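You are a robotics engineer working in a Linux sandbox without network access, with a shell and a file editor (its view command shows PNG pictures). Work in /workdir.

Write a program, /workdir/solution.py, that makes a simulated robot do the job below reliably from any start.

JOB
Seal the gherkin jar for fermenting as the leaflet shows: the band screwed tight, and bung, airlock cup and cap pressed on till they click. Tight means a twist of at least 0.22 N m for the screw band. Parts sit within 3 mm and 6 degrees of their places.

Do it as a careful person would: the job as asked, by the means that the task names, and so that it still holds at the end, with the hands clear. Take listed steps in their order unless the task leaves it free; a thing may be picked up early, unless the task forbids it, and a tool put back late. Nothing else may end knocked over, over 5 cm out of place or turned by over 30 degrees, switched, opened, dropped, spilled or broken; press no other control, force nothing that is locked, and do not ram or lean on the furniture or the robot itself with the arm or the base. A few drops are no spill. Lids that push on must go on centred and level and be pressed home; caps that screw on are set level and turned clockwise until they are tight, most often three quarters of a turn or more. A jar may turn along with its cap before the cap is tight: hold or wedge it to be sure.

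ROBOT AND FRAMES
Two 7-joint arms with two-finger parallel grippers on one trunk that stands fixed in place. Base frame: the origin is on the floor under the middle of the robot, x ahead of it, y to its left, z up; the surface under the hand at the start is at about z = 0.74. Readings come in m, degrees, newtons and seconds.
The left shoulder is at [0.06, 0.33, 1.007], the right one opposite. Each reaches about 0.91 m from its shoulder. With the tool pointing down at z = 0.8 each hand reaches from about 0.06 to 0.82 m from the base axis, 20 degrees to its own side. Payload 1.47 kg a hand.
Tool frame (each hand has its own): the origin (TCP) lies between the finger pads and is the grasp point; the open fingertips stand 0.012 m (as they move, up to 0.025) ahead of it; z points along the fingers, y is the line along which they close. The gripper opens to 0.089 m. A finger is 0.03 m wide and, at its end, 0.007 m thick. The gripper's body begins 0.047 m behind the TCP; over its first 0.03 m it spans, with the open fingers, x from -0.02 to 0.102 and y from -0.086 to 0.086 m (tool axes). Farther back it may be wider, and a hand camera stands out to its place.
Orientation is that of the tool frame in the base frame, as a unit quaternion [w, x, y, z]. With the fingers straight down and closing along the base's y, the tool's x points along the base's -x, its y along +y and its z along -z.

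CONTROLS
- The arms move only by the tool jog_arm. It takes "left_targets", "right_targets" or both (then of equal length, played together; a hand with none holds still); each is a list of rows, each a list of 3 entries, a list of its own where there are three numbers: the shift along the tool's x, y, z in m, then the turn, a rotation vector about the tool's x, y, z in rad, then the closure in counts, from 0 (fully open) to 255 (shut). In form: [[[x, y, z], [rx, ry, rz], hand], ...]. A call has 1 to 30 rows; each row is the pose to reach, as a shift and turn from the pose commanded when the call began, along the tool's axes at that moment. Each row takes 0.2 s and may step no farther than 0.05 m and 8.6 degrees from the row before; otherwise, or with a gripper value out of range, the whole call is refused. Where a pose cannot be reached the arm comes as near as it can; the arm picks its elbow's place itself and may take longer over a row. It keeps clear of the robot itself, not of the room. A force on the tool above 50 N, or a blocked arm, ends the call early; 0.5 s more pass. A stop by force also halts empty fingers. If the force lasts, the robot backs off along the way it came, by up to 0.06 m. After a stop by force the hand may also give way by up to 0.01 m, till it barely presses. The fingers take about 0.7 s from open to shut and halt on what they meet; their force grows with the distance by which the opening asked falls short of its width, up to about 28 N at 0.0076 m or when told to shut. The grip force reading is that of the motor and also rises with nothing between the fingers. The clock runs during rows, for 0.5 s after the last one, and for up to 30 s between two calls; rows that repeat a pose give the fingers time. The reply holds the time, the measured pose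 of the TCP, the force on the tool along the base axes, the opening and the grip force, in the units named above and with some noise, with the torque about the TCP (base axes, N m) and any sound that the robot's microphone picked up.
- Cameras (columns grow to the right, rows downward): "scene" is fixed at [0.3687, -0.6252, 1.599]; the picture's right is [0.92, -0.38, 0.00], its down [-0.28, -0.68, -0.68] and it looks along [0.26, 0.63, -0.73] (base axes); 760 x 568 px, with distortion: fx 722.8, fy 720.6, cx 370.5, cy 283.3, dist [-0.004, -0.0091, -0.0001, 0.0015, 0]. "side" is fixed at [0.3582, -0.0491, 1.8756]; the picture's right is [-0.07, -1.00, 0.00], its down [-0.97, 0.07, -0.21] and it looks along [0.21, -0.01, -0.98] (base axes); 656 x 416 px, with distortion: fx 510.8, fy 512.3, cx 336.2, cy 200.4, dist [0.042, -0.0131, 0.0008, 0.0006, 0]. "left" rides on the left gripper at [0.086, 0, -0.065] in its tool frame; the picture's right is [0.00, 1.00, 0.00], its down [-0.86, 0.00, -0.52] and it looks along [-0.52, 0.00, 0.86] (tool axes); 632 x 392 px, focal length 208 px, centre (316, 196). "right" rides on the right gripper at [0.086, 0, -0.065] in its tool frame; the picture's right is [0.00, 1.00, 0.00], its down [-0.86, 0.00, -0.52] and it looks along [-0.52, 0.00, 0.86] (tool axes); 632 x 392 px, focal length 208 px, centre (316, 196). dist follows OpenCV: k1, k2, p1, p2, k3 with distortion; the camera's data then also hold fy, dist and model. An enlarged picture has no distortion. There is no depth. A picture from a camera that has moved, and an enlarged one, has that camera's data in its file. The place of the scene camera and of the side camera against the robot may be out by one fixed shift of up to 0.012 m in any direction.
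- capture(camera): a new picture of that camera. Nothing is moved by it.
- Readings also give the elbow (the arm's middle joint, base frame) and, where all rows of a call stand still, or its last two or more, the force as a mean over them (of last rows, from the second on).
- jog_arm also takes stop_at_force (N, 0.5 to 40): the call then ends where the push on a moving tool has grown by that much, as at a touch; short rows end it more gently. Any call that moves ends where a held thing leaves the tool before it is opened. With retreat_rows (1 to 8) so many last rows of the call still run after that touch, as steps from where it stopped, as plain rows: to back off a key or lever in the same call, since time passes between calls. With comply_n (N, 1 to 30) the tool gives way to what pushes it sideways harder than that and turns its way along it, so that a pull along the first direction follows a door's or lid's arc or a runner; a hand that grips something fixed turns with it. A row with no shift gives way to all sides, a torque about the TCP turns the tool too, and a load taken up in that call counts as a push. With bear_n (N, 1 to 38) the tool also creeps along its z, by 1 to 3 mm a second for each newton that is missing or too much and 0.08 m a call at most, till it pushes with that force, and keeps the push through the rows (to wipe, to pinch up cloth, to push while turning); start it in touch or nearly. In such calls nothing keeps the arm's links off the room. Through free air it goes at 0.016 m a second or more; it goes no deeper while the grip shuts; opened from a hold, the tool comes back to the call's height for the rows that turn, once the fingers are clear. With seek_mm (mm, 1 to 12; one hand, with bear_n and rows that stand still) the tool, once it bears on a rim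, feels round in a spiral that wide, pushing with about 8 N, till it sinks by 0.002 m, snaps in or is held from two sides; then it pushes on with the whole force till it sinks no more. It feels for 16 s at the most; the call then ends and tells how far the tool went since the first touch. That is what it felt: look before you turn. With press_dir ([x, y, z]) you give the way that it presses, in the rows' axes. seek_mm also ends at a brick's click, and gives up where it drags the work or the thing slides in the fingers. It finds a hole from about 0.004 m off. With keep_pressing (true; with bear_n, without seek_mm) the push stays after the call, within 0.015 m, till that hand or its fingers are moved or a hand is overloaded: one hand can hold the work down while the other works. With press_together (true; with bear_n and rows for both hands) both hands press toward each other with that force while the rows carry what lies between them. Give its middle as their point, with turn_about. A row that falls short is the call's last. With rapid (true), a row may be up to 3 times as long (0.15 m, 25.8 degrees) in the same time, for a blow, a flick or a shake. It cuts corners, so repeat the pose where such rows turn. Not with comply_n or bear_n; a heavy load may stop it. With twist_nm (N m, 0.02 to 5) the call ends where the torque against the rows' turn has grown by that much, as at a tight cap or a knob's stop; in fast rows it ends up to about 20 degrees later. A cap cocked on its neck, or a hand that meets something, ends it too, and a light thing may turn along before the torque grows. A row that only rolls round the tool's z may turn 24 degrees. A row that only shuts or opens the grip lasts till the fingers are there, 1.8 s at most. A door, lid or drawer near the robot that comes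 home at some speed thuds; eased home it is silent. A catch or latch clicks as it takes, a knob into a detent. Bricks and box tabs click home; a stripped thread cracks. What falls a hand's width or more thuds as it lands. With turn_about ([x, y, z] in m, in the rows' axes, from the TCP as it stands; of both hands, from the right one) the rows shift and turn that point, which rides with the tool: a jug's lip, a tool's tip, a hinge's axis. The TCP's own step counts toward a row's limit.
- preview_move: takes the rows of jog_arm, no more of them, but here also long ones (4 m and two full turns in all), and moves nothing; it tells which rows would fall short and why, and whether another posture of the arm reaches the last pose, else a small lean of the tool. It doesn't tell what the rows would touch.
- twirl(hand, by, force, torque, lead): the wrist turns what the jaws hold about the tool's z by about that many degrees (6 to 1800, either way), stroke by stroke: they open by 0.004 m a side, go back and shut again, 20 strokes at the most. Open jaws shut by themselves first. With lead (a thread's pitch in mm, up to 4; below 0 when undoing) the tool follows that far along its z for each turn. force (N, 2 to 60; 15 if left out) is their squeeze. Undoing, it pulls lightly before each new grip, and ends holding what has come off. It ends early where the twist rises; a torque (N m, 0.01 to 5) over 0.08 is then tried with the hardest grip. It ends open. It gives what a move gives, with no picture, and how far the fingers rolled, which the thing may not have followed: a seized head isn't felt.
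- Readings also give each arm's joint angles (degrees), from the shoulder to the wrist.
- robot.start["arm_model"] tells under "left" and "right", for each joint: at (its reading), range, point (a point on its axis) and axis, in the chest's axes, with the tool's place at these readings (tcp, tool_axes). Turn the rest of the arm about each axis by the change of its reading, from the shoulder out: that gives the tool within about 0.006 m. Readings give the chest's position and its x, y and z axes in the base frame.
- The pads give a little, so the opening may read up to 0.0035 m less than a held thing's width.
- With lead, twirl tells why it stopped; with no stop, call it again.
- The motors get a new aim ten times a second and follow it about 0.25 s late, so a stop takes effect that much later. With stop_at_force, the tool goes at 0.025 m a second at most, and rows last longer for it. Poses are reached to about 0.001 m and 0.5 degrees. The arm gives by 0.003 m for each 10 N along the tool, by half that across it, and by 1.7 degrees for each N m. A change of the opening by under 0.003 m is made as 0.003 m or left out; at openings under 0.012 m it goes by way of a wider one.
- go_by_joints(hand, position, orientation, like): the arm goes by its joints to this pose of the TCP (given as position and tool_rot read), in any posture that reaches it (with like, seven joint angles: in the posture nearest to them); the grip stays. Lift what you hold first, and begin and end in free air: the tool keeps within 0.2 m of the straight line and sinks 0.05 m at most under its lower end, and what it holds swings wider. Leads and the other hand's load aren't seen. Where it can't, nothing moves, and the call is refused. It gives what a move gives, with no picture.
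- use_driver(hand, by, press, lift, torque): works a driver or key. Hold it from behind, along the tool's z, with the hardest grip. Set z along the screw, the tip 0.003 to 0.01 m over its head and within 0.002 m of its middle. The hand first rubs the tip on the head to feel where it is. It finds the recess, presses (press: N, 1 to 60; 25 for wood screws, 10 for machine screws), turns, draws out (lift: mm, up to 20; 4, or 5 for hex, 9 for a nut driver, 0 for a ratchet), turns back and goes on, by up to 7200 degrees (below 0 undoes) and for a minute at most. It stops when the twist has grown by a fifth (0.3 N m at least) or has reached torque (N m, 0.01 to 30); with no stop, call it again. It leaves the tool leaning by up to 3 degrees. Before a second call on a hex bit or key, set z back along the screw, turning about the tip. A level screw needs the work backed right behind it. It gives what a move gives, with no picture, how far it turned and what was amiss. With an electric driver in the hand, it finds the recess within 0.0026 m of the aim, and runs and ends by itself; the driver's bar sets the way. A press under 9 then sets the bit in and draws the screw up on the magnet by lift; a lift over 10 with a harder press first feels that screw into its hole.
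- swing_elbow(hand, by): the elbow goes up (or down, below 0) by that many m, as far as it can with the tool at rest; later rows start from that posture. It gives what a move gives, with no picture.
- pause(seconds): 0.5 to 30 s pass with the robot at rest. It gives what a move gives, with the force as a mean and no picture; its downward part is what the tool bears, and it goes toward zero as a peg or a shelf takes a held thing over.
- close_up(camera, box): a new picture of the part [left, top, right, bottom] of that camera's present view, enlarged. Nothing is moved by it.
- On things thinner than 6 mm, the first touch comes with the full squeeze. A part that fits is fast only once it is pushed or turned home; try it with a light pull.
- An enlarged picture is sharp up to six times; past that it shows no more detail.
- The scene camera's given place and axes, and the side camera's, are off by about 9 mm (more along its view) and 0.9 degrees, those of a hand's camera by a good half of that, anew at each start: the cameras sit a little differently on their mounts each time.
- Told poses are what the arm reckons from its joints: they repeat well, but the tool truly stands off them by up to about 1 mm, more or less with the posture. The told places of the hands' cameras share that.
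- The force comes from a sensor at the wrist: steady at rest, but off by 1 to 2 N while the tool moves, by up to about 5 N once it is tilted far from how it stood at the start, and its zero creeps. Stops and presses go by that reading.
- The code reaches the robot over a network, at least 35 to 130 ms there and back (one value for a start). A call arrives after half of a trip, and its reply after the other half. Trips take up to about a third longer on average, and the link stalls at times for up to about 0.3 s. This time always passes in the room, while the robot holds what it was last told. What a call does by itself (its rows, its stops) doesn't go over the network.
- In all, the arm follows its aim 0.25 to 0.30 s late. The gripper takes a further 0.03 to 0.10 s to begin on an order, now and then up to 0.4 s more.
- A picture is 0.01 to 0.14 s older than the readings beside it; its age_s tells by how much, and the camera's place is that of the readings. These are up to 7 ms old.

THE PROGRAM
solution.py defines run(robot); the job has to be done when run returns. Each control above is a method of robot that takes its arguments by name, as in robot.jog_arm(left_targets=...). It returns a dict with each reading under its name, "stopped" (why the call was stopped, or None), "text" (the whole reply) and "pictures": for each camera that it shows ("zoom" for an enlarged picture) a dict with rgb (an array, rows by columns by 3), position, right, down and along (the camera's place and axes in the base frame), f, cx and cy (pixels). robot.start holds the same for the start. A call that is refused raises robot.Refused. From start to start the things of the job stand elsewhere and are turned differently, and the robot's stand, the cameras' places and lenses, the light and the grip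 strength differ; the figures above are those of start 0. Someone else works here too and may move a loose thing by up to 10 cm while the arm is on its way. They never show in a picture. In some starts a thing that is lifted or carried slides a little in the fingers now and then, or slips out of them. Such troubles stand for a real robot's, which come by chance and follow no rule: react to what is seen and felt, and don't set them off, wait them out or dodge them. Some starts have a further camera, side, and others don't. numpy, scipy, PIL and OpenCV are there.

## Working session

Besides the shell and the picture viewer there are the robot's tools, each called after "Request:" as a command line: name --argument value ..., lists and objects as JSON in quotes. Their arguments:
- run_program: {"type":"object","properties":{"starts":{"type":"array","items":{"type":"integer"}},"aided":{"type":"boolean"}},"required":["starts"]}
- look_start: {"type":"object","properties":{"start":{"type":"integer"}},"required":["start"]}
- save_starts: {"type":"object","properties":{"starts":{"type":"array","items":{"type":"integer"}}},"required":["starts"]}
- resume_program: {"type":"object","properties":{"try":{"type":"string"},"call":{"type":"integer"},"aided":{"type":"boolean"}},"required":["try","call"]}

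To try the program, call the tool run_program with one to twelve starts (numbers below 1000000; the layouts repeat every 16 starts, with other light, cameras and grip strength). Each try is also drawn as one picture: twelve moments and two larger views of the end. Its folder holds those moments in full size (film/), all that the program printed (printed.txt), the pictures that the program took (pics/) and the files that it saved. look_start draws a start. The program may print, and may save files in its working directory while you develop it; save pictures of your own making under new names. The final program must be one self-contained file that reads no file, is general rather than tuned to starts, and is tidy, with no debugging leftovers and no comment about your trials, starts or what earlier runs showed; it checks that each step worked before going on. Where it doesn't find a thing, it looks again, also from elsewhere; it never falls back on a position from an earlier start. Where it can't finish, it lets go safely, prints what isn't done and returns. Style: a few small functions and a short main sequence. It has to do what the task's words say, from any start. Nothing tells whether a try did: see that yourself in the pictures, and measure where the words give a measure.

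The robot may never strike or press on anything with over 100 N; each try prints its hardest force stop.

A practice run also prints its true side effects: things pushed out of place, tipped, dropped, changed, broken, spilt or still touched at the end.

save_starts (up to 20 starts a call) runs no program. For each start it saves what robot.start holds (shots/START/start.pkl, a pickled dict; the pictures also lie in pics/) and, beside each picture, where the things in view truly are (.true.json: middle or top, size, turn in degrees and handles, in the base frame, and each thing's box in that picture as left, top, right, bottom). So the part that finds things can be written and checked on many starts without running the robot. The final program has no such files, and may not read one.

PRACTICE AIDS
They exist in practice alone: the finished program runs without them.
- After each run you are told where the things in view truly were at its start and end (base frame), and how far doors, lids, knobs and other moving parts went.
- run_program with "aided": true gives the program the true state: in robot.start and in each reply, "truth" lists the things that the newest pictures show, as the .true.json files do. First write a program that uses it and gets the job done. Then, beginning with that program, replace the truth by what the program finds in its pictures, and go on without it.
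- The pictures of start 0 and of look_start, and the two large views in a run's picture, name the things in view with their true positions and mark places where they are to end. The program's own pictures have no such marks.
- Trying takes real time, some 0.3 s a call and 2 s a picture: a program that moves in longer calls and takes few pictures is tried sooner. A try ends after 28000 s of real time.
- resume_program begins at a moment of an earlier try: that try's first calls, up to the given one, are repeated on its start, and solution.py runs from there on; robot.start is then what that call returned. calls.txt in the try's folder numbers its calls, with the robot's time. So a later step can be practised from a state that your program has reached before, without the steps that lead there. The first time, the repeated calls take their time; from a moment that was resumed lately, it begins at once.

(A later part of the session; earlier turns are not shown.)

```bash
cd /workdir && cat src/c_arm.py src/d_scene.py
```

```text
# ---------------------------------------------------------------- moving an arm

DOWN = turn(np.pi * X)
ARM_LENGTH = 0.638  # the most that is asked from shoulder to wrist
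ELBOW_UP = [0, -25, 0, 125, 0, 80, 0]

# Edges of a finger that its hand's camera sees: both ends in mm (y from the pad, z from the tip), points.
FINGER_EDGES = [((-11, 0.2, -1.3), (9, 0.2, -1.24), 10), ((-14.9, 0.2, -33), (-14.88, 0.2, -6), 14),
                ((15.9, 7.1, -11), (15.9, 7.1, -5), 4), ((14.2, 3, -0.67), (14.2, 6, -0.67), 4),
                ((8, 14.03, -28), (8, 13.85, -15), 6)]


class Trouble(Exception):
    """A step went wrong; the message says how."""


class Arm:
    def __init__(self, robot, side):
        self.robot, self.side = robot, side
        self.sign = 1 if side == "left" else -1
        self.shoulder = np.array([0.06, 0.33 * self.sign, 1.007])
        self.rest = shift([0.35, 0.43 * self.sign, 1.08]) @ DOWN
        self.mount, self.closure, self.clicks, self.load = CAMERA_MOUNT, 0, 0, ()
        self.read(self.call("pause", seconds=0.5))

    def call(self, control, **arguments):
        try:
            return getattr(self.robot, control)(**arguments)
        except self.robot.Refused as refusal:
            raise Trouble(f"{control} was refused ({refusal})") from None

    def read(self, reply):
        position, rotation, self.force, self.torque, self.gap = (
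            np.array(reply[f"{self.side}_{key}"]) for key in ("position", "tool_rot", "wrist_force", "ft_torque", "finger_gap"))
        self.pose = shift(position) @ turn(Rotation.from_quat(np.roll(rotation, -1)).as_rotvec())
        self.text, self.stopped = reply["text"], reply["stopped"]
        self.clicks += len(re.findall("heard.*(snap|click)", self.text))

    def rows(self, poses):
        """Poses as rows for this hand, reckoned from where it now stands."""
        steps = [inverse(self.pose) @ pose for pose in poses]
        return {f"{self.side}_targets": [[origin(step).tolist(), turn_vector(step).tolist(), self.closure] for step in steps]}

    def jog(self, poses, **options):
        self.read(self.call("jog_arm", **self.rows(poses), **options))

    def bearing(self, point):
        return np.arctan2(point[1] - self.shoulder[1], point[0] - self.shoulder[0])

    def facing(self, point):
        """The frame at that point with x away from the shoulder and z up."""
        return shift(point) @ turn(self.bearing(point) * Z)

    def lean_and_twist(self, pose):
        """The tool's lean from straight down, and its twist from where the last joint reads zero."""
        lean, bearing = swing(-Z, axis(pose)), self.bearing(origin(pose))
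        ahead = turn(-lean)[:3, :3] @ pose[:3, 0]
        return lean, (np.arctan2(ahead[1], ahead[0]) - bearing + np.pi) % (2 * np.pi) - np.pi, bearing

    def wrist(self, pose):
        flange = origin(pose) - 0.247 * axis(pose)
        return flange - 0.076 * unit(np.cross(axis(pose), np.cross(flange - self.shoulder, axis(pose))))

    def spans(self, pose):
        return norm(self.wrist(pose) - self.shoulder) < ARM_LENGTH

    def leaned(self, pose):
        """The pose, with the tool leaning outward as much as the arm needs to get there."""
        across = np.cross(unit((origin(pose) - self.shoulder) * [1, 1, 0]), Z)
        poses = [turn(lean * DEG * across, origin(pose)) @ pose for lean in range(0, 61, 3)]
        return next(filter(self.spans, poses), poses[-1])

    def path(self, start, end, step=0.04):
        """Poses from one to the other, turning the way round that the wrist allows."""
        ends = []
        for pose in (start, end):
            lean, twist, bearing = self.lean_and_twist(pose)
            ends.append(np.r_[origin(pose), lean, twist + bearing])
        change = ends[1] - ends[0]
        count = int(max(norm(change[:3]) / step, (norm(change[3:6]) + abs(change[6])) / 0.145)) + 1
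        return [shift(v[:3]) @ turn(v[3:6]) @ turn(v[6] * Z) @ DOWN for v in np.linspace(*ends, count + 1)[1:]]

    def route(self, stops, step=0.04):
        return [pose for start, end in zip(stops, stops[1:]) for pose in self.path(start, end, step)]

    def can_move(self, *targets):
        poses = self.route([self.pose, *targets])
        stops = [k for k, pose in enumerate(poses) if any(np.allclose(pose, target, atol=1e-5) for target in targets)]
        chosen = np.union1d(stops, np.linspace(0, len(poses) - 1, 30 - len(stops)).astype(int))
        return "every row is in reach" in self.call("preview_move", **self.rows([poses[k] for k in chosen]))["text"]

    def move(self, *targets, step=0.04):
        """Go through free air by way of these poses."""
        poses = self.route([self.pose, *targets], step)
        for first in range(0, len(poses), 30):
            self.jog(poses[first:first + 30])
            if self.stopped or "out of reach" in self.text:
                raise Trouble(f"the {self.side} arm fell short ({self.stopped or 'out of reach'})")

    def settle(self, target):
        """Go to a pose and take out what error is left."""
        for _ in range(4):
            self.move(target, step=0.02)
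            if norm(origin(self.pose) - origin(target)) < 0.25 * MM:
                return

    def touch(self, target, force=3, step=3 * MM):
        """Creep toward a pose; tells whether something was met on the way."""
        self.jog(self.path(self.pose, target, max(step, norm(origin(target) - origin(self.pose)) / 29)), stop_at_force=force)
        return self.stopped is not None

    def press(self, force, rows=10, **options):
        """Push down, then ease off. The arm gives way outward under a load, so the push leans inward."""
        down = (unit(-Z - 0.13 * self.facing(origin(self.pose))[:3, 0]) @ self.pose[:3, :3]).tolist()
        self.jog([self.pose] * rows, bear_n=force, press_dir=down, **options)
        if not self.stopped:
            self.jog([self.pose] * 6, bear_n=1, press_dir=down)

    def grip(self, gap):
        self.closure = int(np.clip(round((89.8 - gap / MM) / 0.355), 0, 255))
        self.jog([self.pose] * 2)

    def home(self):
        orientation = np.roll(Rotation.from_matrix(self.rest[:3, :3]).as_quat(), 1)
        self.read(self.call("go_by_joints", hand=self.side, position=origin(self.rest).tolist(),
                            orientation=orientation.tolist(), like=ELBOW_UP))

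    def park(self):
        if norm(origin(self.pose) - origin(self.rest)) > 0.01:
            with suppress(Trouble):
                self.move(self.rest)
            self.home()

    def view(self, hand):
        return View(hand, self.mount, float(self.gap), self.load)

    def picture(self, box=None):
        if box is None:
            picture = self.call("capture", camera=self.side)["pictures"][self.side]
        else:
            picture = self.call("close_up", camera=self.side, box=[float(edge) for edge in box])["pictures"]["zoom"]
        camera = Rotation.from_matrix(np.c_[picture["right"], picture["down"], picture["along"]])
        view = self.view(shift(origin(self.pose)) @ turn(camera.as_rotvec()) @ turn(-turn_vector(CAMERA_MOUNT)))
        view.rgb, view.f, view.centre = picture["rgb"].astype(np.float32), picture["f"], np.r_[picture["cx"], picture["cy"]] - 0.5
        return view

    def look(self, point, radius):
        """An enlarged view of the ball of that radius about the point."""
        x, y, depth = apply(inverse(self.pose @ self.mount), point)
        half = FRAME / 2 * np.clip(2 * FOCAL * radius * norm([x, y, depth]) / depth ** 2 / FRAME[1], 1 / 5, 1)
        centre = np.clip(FRAME / 2 + FOCAL * np.array([x, y]) / depth, half, FRAME - half)
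        return self.picture([*(centre - half), *(centre + half)])

    def calibrate(self):
        """Find how the hand's camera sits on its mount, from its view of the fingers against the table."""
        for place in ([0.37, 0.3, 1.05], [0.35, 0.4, 1.0], [0.4, 0.2, 1.05]):
            self.move(shift(np.multiply(place, [1, self.sign, 1])) @ DOWN @ turn(48 * DEG * Y))
            views = []
            for gap in (17, 37, 58, 90):
                self.grip(gap * MM)
                views.append(self.picture([180, 190, 452, 359]).from_hand())
            start, = scan(finger_model, views, [np.eye(4)], lattice(*[span(17 * MM, MM)] * 3), MM, 1)
            fit = refine(finger_model, views, start, widths=(6, 6, 4, 4, 3, 2, 1.5, 1, 1, 1))
            if fit.share > 0.75:
                self.mount = inverse(fit.pose) @ self.mount
                return
        raise Trouble(f"the {self.side} camera doesn't show the fingers")


def finger_model(view, pose):
    points, tangents = [], []
    for (first, last, count), mirror in product(FINGER_EDGES, ([1, 1, 1], [1, -1, 1])):
        points.extend((np.linspace(first, last, count) * MM + [0, view.gap / 2, fingertip(view.gap)]) * mirror)
        tangents.extend([unit(np.subtract(last, first)) * mirror] * count)
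    return apply(pose, points), tangents @ pose[:3, :3].T


# ---------------------------------------------------------------- what is where

PEGS = [(0.035, -0.13, 0.016), (0.035, -0.23, 0.007), (-0.07, -0.13, 0.007)]  # their tops, from the board's middle
BEARINGS = [(-35, 35, -85, 85, -60, 60, 0, -120, 120), (-100, 10, 100, -20, 60, -60)]
SURE, LIKELY = 0.53, 0.42  # share of its edges that proves a part anywhere, and where it is expected

# Mean and spread of log(red / green), log(green / blue) and log(brightness), taking the board as grey.
COLOURS = {
    "jar": [(0, 0.52, -0.94), (0.08, 0.15, 0.3)],
    "weight": [(-0.25, -0.17, -0.33), (0.1, 0.08, 0.3)],
    "seal": [(0.95, 0.2, -0.5), (0.3, 0.18, 0.4)],
    "lid": [(0.05, -0.02, 0.37), (0.06, 0.06, 0.14)],
    "band": [(0.3, 0.68, -0.4), (0.12, 0.16, 0.45)],
    "bung": [(0.06, 0, -1.35), (0.1, 0.1, 0.35)],
    "cup": [(-0.09, -0.13, -0.17), (0.05, 0.05, 0.25)],
    "bell": [(0.38, 1.2, -0.5), (0.15, 0.25, 0.5)],
    "cap": [(0.98, 0.06, -0.37), (0.3, 0.18, 0.4)],
}


class Scene:
    """The arms, and the poses of the things as they were last seen."""

    def __init__(self, robot):
        self.arms = [Arm(robot, "right"), Arm(robot, "left")]
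        self.board = self.leaflet = self.carried = None
        self.poses, self.stack, self.overviews = {}, ["jar"], []

    def arms_for(self, point):
        return sorted(self.arms, key=lambda arm: norm(point - arm.shoulder))

    def seat(self, name):
        return self.poses["jar"] @ shift(Z * KINDS[name].seat * MM)

    def centre_on(self, point):
        """Take the jar to stand upright on the board under this point."""
        self.poses["jar"] = shift([*point[:2], BOARD])

    def group(self, name):
        """The part, and those that are looked for together with it."""
        if name == "jar":
            return [part for part in self.stack if part != "weight"]
        return [name, "band"] if name == "lid" and "band" in self.stack else [name]

    def top(self):
        return BOARD + max(KINDS[name].seat * MM + size(name)[1] for name in self.stack)

    def from_leaflet(self, points):
        return box_distance(apply(inverse(self.leaflet), points), (-0.155, -0.22, -0.3), (0.16, 0.22, 0.006))

    def from_things(self, points, but=None):
        """How far points are from the things that stand on the table and the board."""
        on_board = apply(inverse(self.board), points)
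        pegs = [box_distance(on_board - peg, (-0.011, -0.011, -0.02), (0.011, 0.011, 0)) for peg in PEGS]
        parts = [part_distance(name, apply(inverse(self.seat(name)), points)) if name in self.stack
                 else part_distance(name, apply(inverse(pose), points)) - 3 * MM
                 for name, pose in self.poses.items() if name not in (self.stack if but == "jar" else [but])]
        return np.min([*pegs, *parts, self.from_leaflet(points)], 0)

    def from_all(self, points, but=None):
        board = box_distance(apply(inverse(self.board), points), (-0.133, -0.303, -1), (0.133, 0.303, 0))
        return np.min([self.from_things(points, but), board, points[..., 2] - TABLE], 0)

    def use(self, arm):
        """Make room for this arm."""
        for other in self.arms:
            if other is not arm:
                other.park()


def look_around(scene):
    """Take wide views of the table from both hands."""
    scene.overviews = []
    for arm in scene.arms:
        scene.use(arm)
        for x, y in ((0.5, 0.1), (0.68, 0.28), (0.46, 0.32)):
            arm.move(shift([x, y * arm.sign, 1.07]) @ DOWN @ turn(40 * DEG * Y))
            scene.overviews.append(arm.picture())


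def find_sheet(views, length, width, guess):
    model = sheet_model(length, width)
    poses = [turn(yaw * Z, origin(guess)) @ guess for yaw in span(20 * DEG, 2 * DEG)]
    start, = scan(model, views, poses, lattice(span(0.2, 0.008), span(0.5, 0.008), [0]), 0.008, 1)
    return refine(model, views, start, UPRIGHT, widths=(6, 4, 3, 2, 1.5, 1, 1)).pose


def colours_at(view, points):
    return cv2.remap(view.rgb, view.project(points).astype(np.float32), None, cv2.INTER_LINEAR)


def likely_places(scene, name):
    """Where the wide views show the colour of a part, the likeliest first."""
    xs, ys = span(0.33, 0.003), span(0.57, 0.003)
    grid = apply(scene.board, lattice(xs, ys, [0.055 if name == "jar" else 0.008])).reshape(len(xs), len(ys), 3)
    board = apply(scene.board, lattice(span(0.12, 0.01), span(0.29, 0.01), [0]))[None]
    mean, spread = COLOURS[name]
    likeness = np.zeros(grid.shape[:2])
    for view in scene.overviews:
        grey = np.median(colours_at(view, board)[view.shows(board)], 0)
        tint = np.log((colours_at(view, grid) / grey + 0.05) / 1.05) @ [[1, 0, 1 / 3], [-1, 1, 1 / 3], [0, -1, 1 / 3]]
        likeness += np.exp(-norm((tint - mean) / spread) ** 2 / 2) * view.shows(grid)
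    likeness = ndimage.gaussian_filter(likeness * (scene.from_leaflet(grid) > 0), 0.8 * size(name)[0] / 0.003)
    peaks = (likeness == ndimage.maximum_filter(likeness, 9)) & (likeness > 0.15 * likeness.max())
    taken = [middle(other, pose) for other, pose in scene.poses.items() if other not in scene.stack]
    places = grid[peaks][np.argsort(-likeness[peaks])]
    return [place for place in places if all(norm((place - point)[:2]) > 0.025 for point in taken)][:4]


def view_pair(scene, name, point, bearings):
    """Two enlarged views of a place from above, from the first bearings that nothing stands in the way of."""
    arm = scene.arms_for(point)[0]
    scene.use(arm)
    facing = arm.facing([*point[:2], max(1.06, point[2] + 0.12)])
    tool = DOWN @ turn(40 * DEG * Y)
    poses = [arm.leaned(facing @ shift(apply(turn(bearing * DEG * Z), -0.15 * X)) @ tool) for bearing in bearings]
    poses.sort(key=lambda pose: not arm.spans(pose) or scene.from_things(
        np.linspace(point, origin(pose @ arm.mount), 40)[4:], name).min() < size(name)[0])
    views = []
    for pose in poses[:2]:
        arm.move(pose)
        views.append(arm.look(point, extent(name) + 0.02))
    return views


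def ways_to_lie(name, point):
    """Poses of a part with its widest place at a point, for all directions of its axis."""
    widest = np.mean([z for r, z in PROFILES[name] if r * MM >= size(name)[0]]) * MM
    poses = []
    for tip in np.arange(0, 21, 5) * DEG if name == "jar" else np.arange(0, 181, 15) * DEG:
        for bearing in np.linspace(0, 2 * np.pi, int(np.sin(tip) * max(24, extent(name) / 1.4 / MM)) + 1, endpoint=False):
            poses.append(shift(point) @ turn(bearing * Z) @ turn(tip * Y) @ shift(-Z * widest))
    return poses


def inspect(scene, name, point, bearings):
    views = view_pair(scene, name, point, bearings)
    shifts = lattice(span(0.018, 0.003), span(0.018, 0.003), span(0.018, 0.003))
    rough = fit_part(scene.group(name), views, ways_to_lie(name, point), shifts, keep=8, blur=1.5 * MM)
    return right_way_round(name, views, fit_near(scene.group(name), views, rough.pose))


def find(scene, name):
    """Measure a part's pose: where it was, else where the wide views hint, else after a new look around."""
    known = scene.poses.pop(name, None)
    if known is not None:
        views = view_pair(scene, name, middle(name, known), BEARINGS[0])
        fit = right_way_round(name, views, fit_near(scene.group(name), views, known))
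        if fit.share > SURE:
            scene.poses[name] = fit.pose
            return
        look_around(scene)
    for bearings in BEARINGS:
        for place in likely_places(scene, name) + ([] if name == "jar" else [middle(name, scene.seat(name))]):
            fit = inspect(scene, name, place, bearings)
            if fit.share > SURE:
                scene.poses[name] = fit.pose
                return
        look_around(scene)
    raise Trouble(f"the {name} is nowhere to be seen")


def survey(scene):
    for arm in scene.arms:
        arm.home()
    for arm in scene.arms:
        arm.calibrate()
    look_around(scene)
    scene.board = find_sheet(scene.overviews, 0.26, 0.6, shift([0.66, 0, BOARD]))
    scene.leaflet = find_sheet(scene.overviews, 0.297, 0.42, shift([0.9, 0, 0.874]) @ turn(-60 * DEG * Y))
    for name in ("jar", "cap", "bell", "bung", "cup", "weight", "seal", "band", "lid"):
        find(scene, name)
```

```bash
cd /workdir && cat src/e_plan.py
```

```text
# ---------------------------------------------------------------- choosing a grasp

HOVER = 0.045
SPARE = 0.011  # how much wider than a part the jaws open for it
SPINS = [turn(spin * Z) for spin in np.arange(0, 360, 10) * DEG]

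# pitch: degrees between the tool and the part's axis. hand: the tool's pose in the part's frame.
Grasp = namedtuple("Grasp", "cost pitch hand width")


@dataclass
class Plan:
    name: str
    arm: Arm
    width: float  # of the part, between the pads
    hold: np.ndarray  # the part's pose in the tool frame
    take: np.ndarray  # the tool's pose where it takes the part
    put: np.ndarray  # the tool's pose where it leaves it


@lru_cache(None)
def grasps(name):
    """All ways to pinch a part, with a finger's end or with its corner."""
    found, radius = [], size(name)[0]
    for from_below, (width, low, high, aside) in enumerate(np.multiply(GRIPS[name], MM)):
        line, tip = lattice([0], [0], np.arange(low, high, MM / 4)), fingertip(width)
        end = shift(Z * low) @ DOWN if from_below else shift(Z * high)
        depths = [depth * MM for depth in (5, 6.5, 8, 9.5, 12, 14, 17, 20, 24, 30, 40) if (depth - 9) * MM < high - low]
        for pitch in range(0, 91 if from_below else 121, 10):
            reaches = {*(np.interp(pitch, [0, 15, 45, 90], [-15.5, -8, most - 9, most]) * MM for most in (4.5, 9)),
                       min(radius - 2.5 * MM, 15.5 * MM) - 31 * MM * max(np.cos(pitch * DEG), 0)}
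            for reach, depth, camera_side in product(reaches, depths, (0, np.pi) if pitch or aside else (0,)):
                corner = end @ shift([reach, aside, -depth]) @ DOWN @ turn(pitch * DEG * Y)
                hand = corner @ shift([15.5 * MM, 0, -tip]) @ turn(camera_side * Z)
                x, _, z = apply(inverse(hand), line).T
                held = (abs(x) < 14.5 * MM) & (z < tip - 1.3 * MM) & (z > tip - 37 * MM)
                if held.sum() >= 14 and part_distance(name, apply(hand, hand_points(width + SPARE)[0])).min() > 0.9 * MM:
                    cost = 3 * max(16 - held.sum() / 4, 0) + (abs(x[held].mean()) + depth / 10) / MM + bool(camera_side) * pitch
                    found.append(Grasp(cost, 180 - pitch if from_below else pitch, hand, width))
    return found


def backed(hand, distance=HOVER):
    """The hand drawn back as straight up as its fingers can slide off a part."""
    return shift(distance * unit(Z - hand[2, 1] * hand[:3, 1])) @ hand


def aloft(scene, arm, hand):
    """The pose over this one from which the hand can travel over everything."""
    hover = backed(hand)
    return arm.leaned(raised(hover, max(scene.top() + 0.1 - hover[2, 3], 0)))


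def room(scene, arm, name, hands, gap, coarse=1):
    """For each pose of the hand, how far it and the forearm stay from everything but the named part."""
    points, margins = hand_points(gap, coarse)
    wrists = np.array([arm.wrist(hand) for hand in hands])[:, None]
    forearms = wrists + unit(arm.shoulder - wrists) * np.array([[-0.06], [0], [0.06], [0.12]])
    points = np.concatenate([[apply(hand, np.r_[points, [-0.2 * Z]]) for hand in hands], forearms], 1)
    return (scene.from_all(points, name) - np.r_[margins, 0.055, [0.07] * 4]).min(1)


def approach(scene, arm, name, pose, grasp, gap, margin):
    """The best way round the part's axis to hold it at that pose, or None."""
    hands = [hand for hand in (pose @ spin @ grasp for spin in SPINS)
             if axis(hand @ CAMERA_MOUNT)[2] < -0.3 and abs(hand[2, 1]) < 0.8 and hand[1, 3] * arm.sign > -0.25
             and abs(arm.lean_and_twist(hand)[1]) < 140 * DEG and arm.spans(backed(hand))]
    if not hands:
        return None
    hands = np.array(hands)[room(scene, arm, name, hands, gap, coarse=5) > margin]
    costs = [abs(arm.lean_and_twist(hand)[1]) + 4 * angle(axis(hand), -Z) + 10 * max(norm(arm.wrist(hand) - arm.shoulder), 0.55)
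             - 200 * min(scene.from_things(apply(hand, hand_points(gap, 5)[0]), name).min(), 0.02) for hand in hands]
    for hand in hands[np.argsort(costs)]:
        way = [hand, *arm.route([hand, backed(hand), aloft(scene, arm, hand)], step=0.02)]
        if arm.spans(way[-1]) and all(room(scene, arm, name, [step], gap)[0] > margin for step in way):
            return hand
    return None


def ways_to_hold(scene, name, pose, arms, pitches, spare=SPARE):
    """Plans, the easiest first, to take a part at a pose by a grasp whose pitch is in a range, and near its first end."""
    def effort(grasp):
        return grasp.cost + 3 * max(abs(grasp.pitch - tilt(pose)) - 35, 0) + abs(grasp.pitch - pitches[0])

    usable = [grasp for grasp in grasps(name) if abs(grasp.pitch - tilt(pose)) < (95 if name == "jar" else 65)
              and min(pitches) <= grasp.pitch <= max(pitches)]
    for grasp, arm in product(sorted(usable, key=effort), arms):
        hand = approach(scene, arm, name, pose, grasp.hand, grasp.width + spare, 1.4 * MM)
        if hand is not None:
            yield Plan(name, arm, grasp.width, inverse(grasp.hand), hand, hand)


def in_reach(scene, plan):
    arm = plan.arm
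    scene.use(arm)
    return arm.can_move(aloft(scene, arm, plan.take), plan.take, arm.leaned(raised(plan.put, HOVER)), plan.put)


def plan_move(scene, name, goals, pitches, drop=0):
    """Find an arm and a grasp that take a part from where it lies to one of the goals, or None."""
    if not goals:
        return None
    for plan in ways_to_hold(scene, name, scene.poses[name], scene.arms_for(origin(goals[0])), pitches):
        for goal in goals:
            put = approach(scene, plan.arm, name, raised(goal, drop), inverse(plan.hold), plan.width, 0.5 * MM)
            if put is not None and in_reach(scene, replace(plan, put=put)):
                return replace(plan, put=raised(put, -drop))
    return None


def plan_fitting(scene, name):
    return plan_move(scene, name, [scene.seat(name)], (0, KINDS[name].lean), KINDS[name].drop * MM)


def shoulder_distances(scene, points):
    """Level distances to the nearer and to the farther shoulder."""
    return np.sort([norm((points - arm.shoulder)[..., :2]) for arm in scene.arms], 0)


def free_spots(scene, name):
    """A few level places with room around them, near to both arms."""
    spots = lattice(0.55 + span(0.1, 0.01), span(0.3, 0.01), [0])
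    edge = box_distance(apply(inverse(scene.board), spots), (-0.13, -0.3, -9), (0.13, 0.3, 9))
    spots[:, 2] = np.where(edge < 0, BOARD, TABLE)
    free = np.minimum(scene.from_things(spots + 0.01 * Z, name) - 0.015, abs(edge)) - extent(name)
    from_jar = norm((spots - origin(scene.poses["jar"]))[:, :2])
    costs = np.maximum(shoulder_distances(scene, spots)[1], 0.6) - 2 * np.minimum(free, 0.03) - 2 * np.minimum(from_jar, 0.17)
    chosen = []
    for k in np.argsort(costs):
        if free[k] > 0.003 and all(norm(spots[k] - spot) > 0.07 for spot in chosen):
            chosen.append(spots[k])
    return chosen[:3]


def resting_poses(scene, name, tip):
    """Poses of a part on free spots: upright (tip 0), lying with its top away from the robot (90) or upside down (180)."""
    radius, height = size(name)
    rest = shift((radius if tip == 90 else height / 2) * Z) @ turn(tip * DEG * Y) @ shift(-height / 2 * Z)
    bearings = (0, 45, -45, 90, -90) if tip == 90 else (0,)
    return [shift(spot) @ turn(bearing * DEG * Z) @ rest for spot, bearing in product(free_spots(scene, name), bearings)]


def plan_staging(scene, name, tip):
    return plan_move(scene, name, resting_poses(scene, name, tip), (tip, tip - 70, tip + 70))


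def meeting(scene, first, second):
    """The two plans, changed so that the hands meet in front of the robot, or None."""
    giver, taker, back = first.arm, second.arm, shift(-0.07 * Z)
    points, boxes = hand_points(second.width + SPARE)[0], [*hand_boxes(first.width), *hand_boxes(first.width + SPARE)]
    pairings = [pairing for pairing in (second.hold @ spin @ inverse(first.hold) for spin in SPINS)
                if all(box_distance(apply(inverse(pairing), points), *box).min() > 2.5 * MM for box in boxes)]
    for x, lean, bearing, roll in product((0.44, 0.39), (90, 60), (90, 65), (60, 0)) if pairings else ():
        hand = (shift([x, 0, TABLE + 0.125]) @ turn(-taker.sign * bearing * DEG * Z) @ DOWN
                @ turn(lean * DEG * Y) @ turn(-taker.sign * roll * DEG * Z))
        offers = [offer for offer in hand @ pairings if axis(offer)[2] < 0.1 and axis(offer)[0] > -0.2 and offer[0, 0] > -0.1]
        for offer in sorted(offers, key=lambda offer: -offer[:3, 0] @ [1, 0, 0.4]):
            plans = replace(first, put=offer), replace(second, take=hand)
            rooms = [room(scene, arm, first.name, [pose, pose @ back], 0.08, 2) for arm, pose in ((giver, offer), (taker, hand))]
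            if np.min(rooms) > 0.01 and all(in_reach(scene, plan) for plan in plans):
                return plans
    return None


def plan_passing(scene, name):
    """Plans for one hand to take a part from below and for the other to take it over and fit it, or None."""
    kind, pose = KINDS[name], scene.poses[name]
    for giver, taker in permutations(scene.arms_for(origin(pose))):
        fittings = ways_to_hold(scene, name, raised(scene.seat(name), (kind.drop + 1) * MM), [taker], (0, kind.lean), 0)
        seconds = list(islice(fittings, 12))
        for first in islice(ways_to_hold(scene, name, pose, [giver], (180, 90)), 20 * bool(seconds)):
            for second in seconds:
                if plans := meeting(scene, first, second):
                    return plans
    return None
```

```bash
cd /workdir && cat src/f_steps.py src/g_fit.py; cat dev/dbg.py
```

```text
# ---------------------------------------------------------------- taking and leaving a part

def vantage_points(scene, arm, name, pose):
    """Two poses near the hand's present one that show a part well, and from well apart."""
    hand, point, spots = arm.pose, middle(name, pose), []
    level = turn(np.arctan2(hand[1, 1], hand[0, 1]) * Z)
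    for step in apply(level, lattice(span(0.09, 0.045), span(0.09, 0.045), [0])):
        spot = arm.leaned(shift(step) @ hand)
        if not step.any() or room(scene, arm, None, arm.path(hand, spot, 0.03), round(float(arm.gap), 3), 2).min() > 4 * MM:
            view = arm.view(spot)
            edges = apply(pose, outline(name, apply(inverse(pose), origin(view.pose)), 4 * MM)[0])
            spots.append((spot, min(view.shows(edges).mean(), 0.95) ** 2 * (1 - 1.5 * norm(step)), unit(origin(view.pose) - point)))
    pairs = sorted(combinations(spots, 2), key=lambda two: -two[0][1] * two[1][1] * min(angle(two[0][2], two[1][2]), 30 * DEG))
    return next(([a[0], b[0]] for a, b in pairs[:12] if arm.can_move(a[0], hand, b[0])), [hand])


def sight(scene, arm, name, pose, level=False, loose=False):
    """Measure a part from close by."""
    hand, views = arm.pose, []
    for spot in vantage_points(scene, arm, name, pose):
        arm.move(hand, spot)
        views.append(arm.look(middle(name, pose), extent(name) + 0.01))
    arm.move(hand)
    fit = fit_near(scene.group(name), views, pose, level)
    if loose:
        fit = right_way_round(name, views, fit)
    if fit.share < LIKELY:
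        raise Trouble(f"the {name} isn't where it should be")
    return fit.pose


def close_on(plan):
    if plan.arm.touch(plan.take):
        raise Trouble(f"the fingers met something on their way to the {plan.name}")
    plan.arm.grip(plan.width - KINDS[plan.name].squeeze * MM)


def grasp(scene, plan):
    """Look at the part from close by, and close the fingers on it."""
    name, arm, pose = plan.name, plan.arm, plan.take @ plan.hold
    scene.use(arm)
    arm.grip(plan.width + SPARE)
    arm.move(aloft(scene, arm, plan.take), backed(plan.take))
    seen = scene.poses[name] = sight(scene, arm, name, pose, loose=True)
    tip = swing(axis(pose), axis(seen))
    if norm(tip) > 12 * DEG:
        raise Trouble(f"the {name} lies otherwise than it seemed")
    plan.take = shift(middle(name, seen) - middle(name, pose)) @ turn(tip, middle(name, pose)) @ plan.take
    arm.settle(backed(plan.take, 0.03))
    close_on(plan)


def check_hold(plan):
    """Measure how the part sits in the fingers."""
    name, arm = plan.name, plan.arm
    view = arm.look(middle(name, arm.pose @ plan.hold), extent(name) + 0.012).from_hand()
    if name == "bung":  # It is squashed, so its size doesn't tell how far from the camera it is.
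        across = unit(np.cross(middle(name, plan.hold) - origin(view.pose), Y))
        fit = fit_part([name], [view], [plan.hold], np.outer(span(0.006, MM), across), free=np.r_[across, 0, 0, 0][None])
    else:
        poses = [turn(pitch * Y, 0.02 * Z) @ plan.hold for pitch in span(20 * DEG, 4 * DEG)]
        free = np.eye(6) if name == "seal" else np.eye(6)[[0, 1, 2, 4]]
        fit = fit_part([name], [view], poses, lattice(span(0.008, MM), [0], span(0.008, MM)), free=free)
    if fit.share < LIKELY:
        raise Trouble(f"the {name} isn't in the fingers")
    plan.hold, arm.load = fit.pose, [bounds(name, fit.pose)]


def take(scene, plan):
    grasp(scene, plan)
    scene.carried = plan
    plan.arm.move(backed(plan.arm.pose, 0.035), step=0.01)
    check_hold(plan)


def carry(scene, plan, goal):
    """Take the held part to a pose of the tool, no higher over things than it has to be."""
    arm, way, levels = plan.arm, plan.arm.path(plan.arm.pose, goal, 0.02), np.arange(0.78, 1.2, 0.01)
    floors = []
    for pose in way:
        hands = [raised(pose, level - pose[2, 3]) for level in levels]
        load = np.array([apply(hand, lattice(*np.linspace(*arm.load[0], 4).T)) for hand in hands])
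        free = np.minimum(room(scene, arm, plan.name, hands, plan.width, 3), scene.from_all(load, plan.name).min(1))
        floors.append(levels[free < 0.02].max(initial=0.78) + 0.01)
    heights = ndimage.maximum_filter1d([arm.pose[2, 3], *floors], 3)
    arm.move(*(arm.leaned(raised(pose, height - pose[2, 3])) for pose, height in zip([arm.pose, *way], heights)), goal)


def aim(plan, goal):
    """The tool's pose nearest to the planned one that has the held part at the goal."""
    hand = turn(swing(axis(plan.put @ plan.hold), axis(goal))) @ plan.put
    return shift(origin(goal) - origin(hand @ plan.hold)) @ hand


def let_go(scene, plan):
    name, arm, hand = plan.name, plan.arm, plan.arm.pose
    arm.grip(plan.width + (2.5 if name in ("weight", "bell") else 8) * MM)
    scene.poses[name], scene.carried, arm.load = hand @ plan.hold, None, ()
    arm.move(backed(hand), step=0.01)


def set_down(scene, plan, goal):
    """Carry the held part to a pose on the table and leave it there."""
    arm = plan.arm
    carry(scene, plan, raised(aim(plan, goal), 0.03))
    check_hold(plan)
    hand = aim(plan, goal)
    arm.move(raised(hand, 0.015))
    arm.touch(raised(hand, -0.004), step=MM)
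    let_go(scene, plan)
    arm.move(aloft(scene, arm, hand))


def pass_over(scene, first, second):
    """Take a part with one hand and give it to the other."""
    giver, taker, back = first.arm, second.arm, shift(-0.07 * Z)
    take(scene, first)
    carry(scene, first, first.put)
    check_hold(first)
    giver.settle(aim(first, second.take @ second.hold))
    taker.grip(second.width + SPARE)
    taker.move(raised(second.take @ back, 0.15), second.take @ back)
    try:
        taker.settle(second.take @ shift(-0.03 * Z))
        close_on(second)
    except Trouble:
        taker.move(second.take @ back)
        raise
    giver.grip(first.width + SPARE)
    scene.carried, giver.load = second, ()
    giver.move(giver.pose @ back, raised(giver.pose @ back, 0.15), step=0.02)
    giver.park()
    check_hold(second)


# ---------------------------------------------------------------- bringing things within reach

def jar_is_handy(scene):
    jar = scene.poses["jar"]
    near, far = shoulder_distances(scene, origin(jar))
    return near < 0.652 and far < 0.85 and tilt(jar) < 5 and abs(jar[2, 3] - BOARD) < 0.007


def jar_spots(scene, hemmed):
    """Places on the board that are handy for the jar, best first, and how far it has to be lifted on the way."""
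    start = origin(scene.poses["jar"]) * [1, 1, 0] + BOARD * Z
    spots = apply(scene.board, lattice(span(0.075, 0.005), span(0.24, 0.005), [0]))
    near, far = shoulder_distances(scene, spots)
    free = scene.from_things(np.linspace(start, spots, 25) + 0.008 * Z, "jar") - size("jar")[0]
    blocked = free.min(0) < np.minimum(free[0] - MM, 0.005)
    crowding = 0
    for name in scene.poses.keys() - scene.stack:
        point = middle(name, scene.poses[name])
        wanted = 0.3 if name == hemmed else np.interp(shoulder_distances(scene, point)[0], [0.55, 0.75], [0.1, 0.17])
        crowding += np.maximum(wanted - norm(spots - point), 0)
    costs = 0.3 * norm(spots - start) + np.maximum(far - 0.65, 0) + 2 * crowding + 0.15 * blocked
    good = (near < 0.642) & (far < 0.83) & (free[-1] > 0.008)
    return [(spots[k], 0.055 if blocked[k] else 0.004) for k in np.argsort(costs) if good[k]]


def move_jar(scene, hemmed=None):
    """Stand the jar within reach of both hands, out of the way of the loose parts and far from one that it hems in."""
    jar, sag = scene.poses["jar"], 0.006
    sunk = BOARD - jar[2, 3] + size("jar")[0] * norm(axis(jar)[:2])
    for spot, lift in jar_spots(scene, hemmed)[:60:10]:
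        if jar_is_handy(scene) and norm(spot - origin(jar)) < 0.015:
            break
        if plan := plan_move(scene, "jar", [shift(spot)], (80, 90) if "cup" in scene.stack else (0, 60)):
            grasp(scene, plan)
            plan.arm.move(raised(plan.take, lift + sunk + sag), raised(plan.put, lift + sag), step=0.005)
            plan.arm.move(plan.put, step=0.002)
            let_go(scene, plan)
            scene.poses["jar"] = sight(scene, plan.arm, "jar", shift(spot))
            plan.arm.move(aloft(scene, plan.arm, plan.put))
            break
    if not jar_is_handy(scene):
        raise Trouble("the jar isn't within reach")
    scene.centre_on(mouth("jar", scene.poses["jar"]))


def fetch(scene, name):
    """Get a part into a hand so that it can be fitted; if need be, by way of the other hand or a better spot."""
    for _ in range(4):
        tip = 90 * round(tilt(scene.poses[name]) / 90)
        if plan := plan_fitting(scene, name):
            take(scene, plan)
            return plan
        if tip and name != "cup" and (plans := plan_passing(scene, name)):
            pass_over(scene, *plans)
            return plans[1]
        if plan := (name != "cup" and plan_staging(scene, name, 0)) or (tip and plan_staging(scene, name, tip)):
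            goal = plan.put @ plan.hold
            take(scene, plan)
            set_down(scene, plan, goal)
        else:
            move_jar(scene, hemmed=name)
        find(scene, name)
    raise Trouble(f"no hand can take the {name} as it lies")


# ---------------------------------------------------------------- fitting a part

GOES_ON = {"weight": "jar", "seal": "jar", "lid": "seal", "band": "lid", "bung": "lid", "cup": "bung", "bell": "cup", "cap": "cup"}
PRESSES = {"seal": (0.036, 35), "bung": (0.008, 38), "cup": (0.018, 38), "cap": (0.014, 38)}  # opening, force
TIGHT = 0.33


def measure_stack(scene, arm, name):
    """Measure a part on the jar, and the jar's place by it."""
    scene.poses[name] = sight(scene, arm, name, scene.seat(name), level=name != "cup")
    scene.centre_on(mouth(name, scene.poses[name]))


def lower_in(scene, plan, hover):
    """Measure the jar and the held part, and lower that into its place; tells whether it went in."""
    name, arm, kind = plan.name, plan.arm, KINDS[plan.name]
    measure_stack(scene, arm, GOES_ON[name])
    check_hold(plan)
    home = aim(plan, scene.seat(name))
    arm.settle(raised(home, hover))
    arm.touch(raised(home, (kind.drop - 2) * MM), force=2, step=MM)
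    for options in ({"rows": 8}, {"rows": 2, "seek_mm": 3}):
        if name not in ("weight", "seal", "bell") and arm.pose[2, 3] - home[2, 3] > (kind.proud - 1) * MM:
            arm.press(10, **options)
    return arm.pose[2, 3] - home[2, 3] < max(kind.proud, kind.drop + 3) * MM


def put_on(scene, plan):
    """Carry the held part over the jar, and leave it in its place."""
    name, arm = plan.name, plan.arm
    hover = scene.top() - scene.seat(name)[2, 3] + 0.006
    for _ in range(3):
        carry(scene, plan, arm.leaned(raised(aim(plan, scene.seat(name)), hover + 0.035)))
        if lower_in(scene, plan, hover):
            if name not in ("weight", "seal", "bell"):
                scene.centre_on(origin(arm.pose @ plan.hold))
            return let_go(scene, plan)
        arm.move(raised(arm.pose, 0.02))
    raise Trouble(f"the {name} doesn't go into its place")


def is_on(scene, name):
    """Whether the part was last seen in its place, if perhaps not yet pressed or screwed home."""
    off = inverse(scene.seat(name)) @ scene.poses[name]
    return norm(off[:2, 3]) < 0.005 and abs(off[2, 3]) < KINDS[name].proud * MM and tilt(off) < 10


def hand_over_jar(scene, height, gap):
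    """Bring the nearer hand upright over the jar; gives it and its pose with the fingertips at that height."""
    point = origin(scene.poses["jar"]) + (height + fingertip(gap)) * Z
    arm = scene.arms_for(point)[0]
    hand = arm.facing(point) @ DOWN
    scene.use(arm)
    arm.move(aloft(scene, arm, raised(arm.pose, -HOVER)), aloft(scene, arm, hand))
    arm.grip(gap)
    arm.settle(raised(hand, max(scene.top() - BOARD - height, 0) + 0.018))
    return arm, hand


def centre_seal(scene):
    """The seal is as wide as the neck, so closing the jaws on both, from two sides, centres it."""
    arm, hand = hand_over_jar(scene, 0.142, 0.066)
    for twist in (45, -45):
        arm.touch(hand @ turn(twist * DEG * Z))
        arm.grip(0.051)
        arm.grip(0.066)
    scene.centre_on(origin(arm.pose))


def press_home(scene, name):
    gap, force = PRESSES[name]
    arm, hand = hand_over_jar(scene, KINDS[name].seat * MM + size(name)[1], gap)
    if not arm.touch(raised(hand, -0.005), step=2 * MM):
        raise Trouble(f"the {name} isn't under the fingertips")
    arm.press(force)
    if name != "seal" and not any(other.clicks for other in scene.arms):
        arm.press(force, rows=30)
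    arm.jog([raised(arm.pose, 0.02)] * 4)
    arm.move(arm.leaned(backed(hand)))
    return arm


def hold_jar(scene, arm):
    """Grip the jar's shoulder from the side; gives the way back out."""
    hand = arm.facing(origin(scene.poses["jar"]) + 0.126 * Z) @ DOWN @ turn(90 * DEG * Y) @ shift(-0.003 * Z)
    way = [raised(hand, 0.008), raised(hand @ shift(-0.09 * Z), 0.008), raised(hand @ shift(-0.12 * Z), 0.1)]
    arm.grip(0.09)
    arm.move(way[2], way[1])
    if arm.touch(way[0], force=4):
        raise Trouble("the fingers met something on their way to the jar")
    arm.touch(hand, force=6)
    arm.grip(0.075)
    return way


def screw_band(scene):
    """One hand holds the jar while the other turns the band, stroke by stroke, till it is tight."""
    arm, hand = hand_over_jar(scene, 0.145, 0.071)
    holder, = set(scene.arms) - {arm}
    start = holder.facing(origin(hand)) @ turn(50 * DEG * Z) @ DOWN
    arm.settle(raised(start, 0.03))
    if arm.touch(start):
        raise Trouble("the fingers met something on their way to the band")
    way_out = hold_jar(scene, holder)
    try:
        for stroke in range(12):
            arm.grip(0.05)
            arm.jog([arm.pose @ turn(5 * k * DEG * Z) @ shift(min(k, 4) * (stroke == 0) * MM * Z) for k in range(1, 21)], twist_nm=0.15)
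            stiff = arm.stopped
            arm.grip(0.071)
            arm.move(shift(origin(arm.pose) - origin(start)) @ start)
            if stiff and tighten(arm):
                return arm
        raise Trouble("the band doesn't get tight")
    finally:
        holder.grip(0.09)
        holder.move(*way_out)
        holder.park()
        arm.move(backed(start), backed(hand))


def tighten(arm):
    """Turn on by single degrees; tells whether the twist came up to what is wanted."""
    slack, twist = arm.torque[2], 0
    arm.grip(0)
    for _ in range(15):
        arm.jog([arm.pose @ turn(DEG * Z)])
        twist = arm.torque[2] - slack
        if twist > TIGHT:
            break
    arm.grip(0.071)
    return twist > TIGHT


def check_seat(scene, arm, name):
    seat = scene.seat(name)
    pose = scene.poses[name] = sight(scene, arm, name, seat)
    if abs(pose[2, 3] - seat[2, 3]) > 0.0035 or tilt(pose) > 6:
        raise Trouble(f"the {name} isn't seated")
    if name not in ("weight", "bell"):
        scene.centre_on(middle(name, pose))


def fit_on(scene, name):
    if name == PARTS[0] or not jar_is_handy(scene):
        move_jar(scene)
    scene.centre_on(mouth("jar", scene.poses["jar"]))
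    arm = None
    if not is_on(scene, name):
        for other in scene.arms:
            other.clicks = 0
        plan = fetch(scene, name)
        put_on(scene, plan)
        arm = plan.arm
    scene.stack.append(name)
    if name == "seal":
        centre_seal(scene)
    if name == "band":
        arm = screw_band(scene)
    if name in PRESSES:
        arm = press_home(scene, name)
    if arm:
        check_seat(scene, arm, name)
        arm.move(aloft(scene, arm, raised(arm.pose, -HOVER)))


# ---------------------------------------------------------------- the job

def put_away(scene, plan):
    """Set a held part down on a free spot, else where it was taken."""
    for goal in [*resting_poses(scene, plan.name, 90 if plan.name == "cup" else 0), plan.take @ plan.hold]:
        put = approach(scene, plan.arm, plan.name, goal, inverse(plan.hold), plan.width, 0)
        if put is not None:
            break
    set_down(scene, replace(plan, put=plan.take if put is None else put), goal)


def clear_hands(scene):
    """Put away what is still held, and draw both hands back."""
    if plan := scene.carried:
        with suppress(Trouble):
            check_hold(plan)
            put_away(scene, plan)
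    scene.carried = None
    for arm in scene.arms:
        arm.load = ()
        with suppress(Trouble):
            arm.grip(arm.gap + 0.004)
            if arm.pose[2, 3] < scene.top() + 0.07:
                arm.move(arm.leaned(backed(arm.pose)), aloft(scene, arm, arm.pose), step=0.02)
    for arm in scene.arms:
        with suppress(Trouble):
            arm.park()


def keep_trying(scene, name):
    for attempt in range(8):
        try:
            if attempt:
                find(scene, "jar")
                find(scene, name)
            return fit_on(scene, name)
        except Trouble as trouble:
            print(f"{name}: {trouble}")
            clear_hands(scene)
            scene.stack = [part for part in scene.stack if part != name]
    raise Trouble(f"the {name} could not be fitted")


def run(robot):
    scene = Scene(robot)
    try:
        survey(scene)
        for name in PARTS:
            keep_trying(scene, name)
        clear_hands(scene)
        print("The jar is sealed.")
    except Trouble as trouble:
        print(f"Stopped: {trouble}. Not fitted: {', '.join(name for name in PARTS if name not in scene.stack)}.")

# ---- development only
import pickle,time,traceback
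np.set_printoptions(precision=4,suppress=True,linewidth=170)
_out=open('out.txt','w');_print=print
def print(*a): _print(*a,file=_out,flush=True)
LOG=[];TAG=['']
NAMES={'gherkin jar':'jar','pickle weight':'weight','rubber jar seal':'seal','holed jar lid':'lid','screw band':'band','rubber bung':'bung','airlock cup':'cup','airlock bell':'bell','airlock cap':'cap'}
_pic=Arm.picture;_read=Arm.read
def _picture(s,box=None):
    v=_pic(s,box);v.n=len(LOG);LOG.append(dict(tag=TAG[0],side=s.side,pic=dict(rgb=v.rgb.astype(np.uint8),f=v.f,cx=v.centre[0]+.5,cy=v.centre[1]+.5),hand=v.hand,mount=s.mount,gap=v.gap,load=v.load));return v
def _rd(s,r): _read(s,r);s.reply=r
Arm.picture=_picture;Arm.read=_rd
def say(s,tag=''):
    print(f"{s.reply['t']:.0f}",tag,s.side[0],(origin(s.pose)*1e3).round(1),'F',s.force.round(1),'T',s.torque.round(3),'gap',s.gap,s.reply[s.side+'_gripper_force'],[l.split('; the commanded')[0].replace('the force on the tool changed by as much as was asked','touch') for l in s.text.split('\n') if not l.startswith(('left_','right_','chest','t:')) and 'joints allow' not in l])
def truth(robot):
    T={}
    for c in ('side','scene'):
        try: t=robot.capture(camera=c).get('truth') or []
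        except robot.Refused: continue
        T.update({NAMES[x['name']]:x for x in t if x['name'] in NAMES})
    return T
def tsay(robot,*names):
    T=truth(robot);print('   TRUE',[(n,T[n]['centre'],T[n]['yaw'],T[n]['tilt']) for n in names if n in T])
_fp=fit_part
def fit_part(names,views,poses,shifts,**k):
    name=names[0]
    import inspect as I
    t=time.process_time();f=_fp(names,views,poses,shifts,**k);who=I.stack()[1].function;who=I.stack()[2].function if who=='fit_near' else {'inspect':'rough'}.get(who,who)
    FITS.append(dict(name=names,who=who,views=[v.n for v in views],own=bool(np.allclose(views[0].hand,np.eye(4))),poses=poses,shifts=shifts,k=k,pose=f.pose,share=f.share))
    for v in views*(who!='right_way_round'): LOG[v.n]['tag']=f'{who[:7]} {name} {f.share:.2f}';LOG[v.n]['fit']=(names,v.hand@inverse(v.hand)@f.pose if not FITS[-1]['own'] else LOG[v.n]['hand']@f.pose)
    if who in('rough','right_way_round'): return f
    p0=poses[len(poses)//2];print(f'  #{views[0].n}',who,name,(middle(name,f.pose)*1e3).round(1),'d',((middle(name,f.pose)-middle(name,p0))*1e3).round(1),f'tilt {angle(axis(f.pose),Z)/DEG:.1f} da {angle(axis(f.pose),axis(p0))/DEG:.1f} sh {f.share:.2f} {time.process_time()-t:.1f}s');return f
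FITS=[]
_pm=plan_move;_pp=plan_passing
def pd(p): return p and f"{p.arm.side} pitch {180-angle(axis(p.hold),Z)/DEG:.0f} w {p.width*1e3:.0f} hold {(origin(p.hold)*1e3).round(1)} to {origin(p.put@p.hold).round(2)} lean/twist {[(round(norm(l)/DEG),round(w/DEG)) for l,w,_ in map(p.arm.lean_and_twist,(p.take,p.put))]}"
def plan_move(scene,name,goals,*a,**k):
    t=time.process_time();p=_pm(scene,name,goals,*a,**k);print('PLAN',name,a,pd(p),f'{time.process_time()-t:.1f}s');return p
def plan_passing(scene,name):
    t=time.process_time();p=_pp(scene,name);print('PASS',name,p and '\n     '.join(map(pd,p)),f'{time.process_time()-t:.1f}s');return p
def state(S): return dict(board=S.board,leaflet=S.leaflet,poses=dict(S.poses),stack=list(S.stack),mounts=[a.mount for a in S.arms],t=max(a.reply['t'] for a in S.arms))
STATES=[]
def restore(robot,run,i=-1):
    S=Scene(robot);d=pickle.load(open(f'/workdir/runs/{run}/fits.pkl','rb'))[1][i];S.board,S.leaflet,S.poses,S.stack=d['board'],d['leaflet'],d['poses'],d['stack']
    for a,m in zip(S.arms,d['mounts']): a.mount=m
    return S
_grip=Arm.grip
def _g(s,gap):
    _grip(s,gap)
    if s.gap>gap+.002 and gap!=.05: say(s,'grip')
Arm.grip=_g
def cnt(gap): return int(round((89.8-gap)/.355))
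_run=run
def run(robot):
    try: _run(robot)
    except Exception: print(traceback.format_exc()[-700:]);_print(traceback.format_exc()[-150:])
    finally: pickle.dump(LOG,open('log.pkl','wb'));pickle.dump((FITS,STATES),open('fits.pkl','wb'))
_jog=Arm.jog
def _j(s,poses,**o):
    _jog(s,poses,**o)
    if s.stopped or 'heard' in s.text or o.get('bear_n',0)>1:
        import inspect as I
        say(s,I.stack()[1].function+'<'+I.stack()[2].function+f' left {(s.pose[2,3]-poses[-1][2,3])*1e3:.1f}')
Arm.jog=_j
_ti=tighten
def tighten(arm):
    g=arm.grip;arm.grip=lambda gap:(gap and say(arm,'tight'),_grip(arm,gap));r=_ti(arm);del arm.grip;return r
_fo=fit_on
def fit_on(S,n):
    STATES.append(state(S));print('==',n,'state',len(STATES)-1,'t',STATES[-1]['t'])
    try: _fo(S,n)
    finally:
        if S.arms[0].robot.start.get('truth') is not None: tsay(S.arms[0].robot,n,'jar')
_rw=right_way_round
def right_way_round(n,V,f):
    g=_rw(n,V,f)
    if g is not f: print('  flipped',n,round(f.score),round(g.score),f'{g.share:.2f}')
    return g
```

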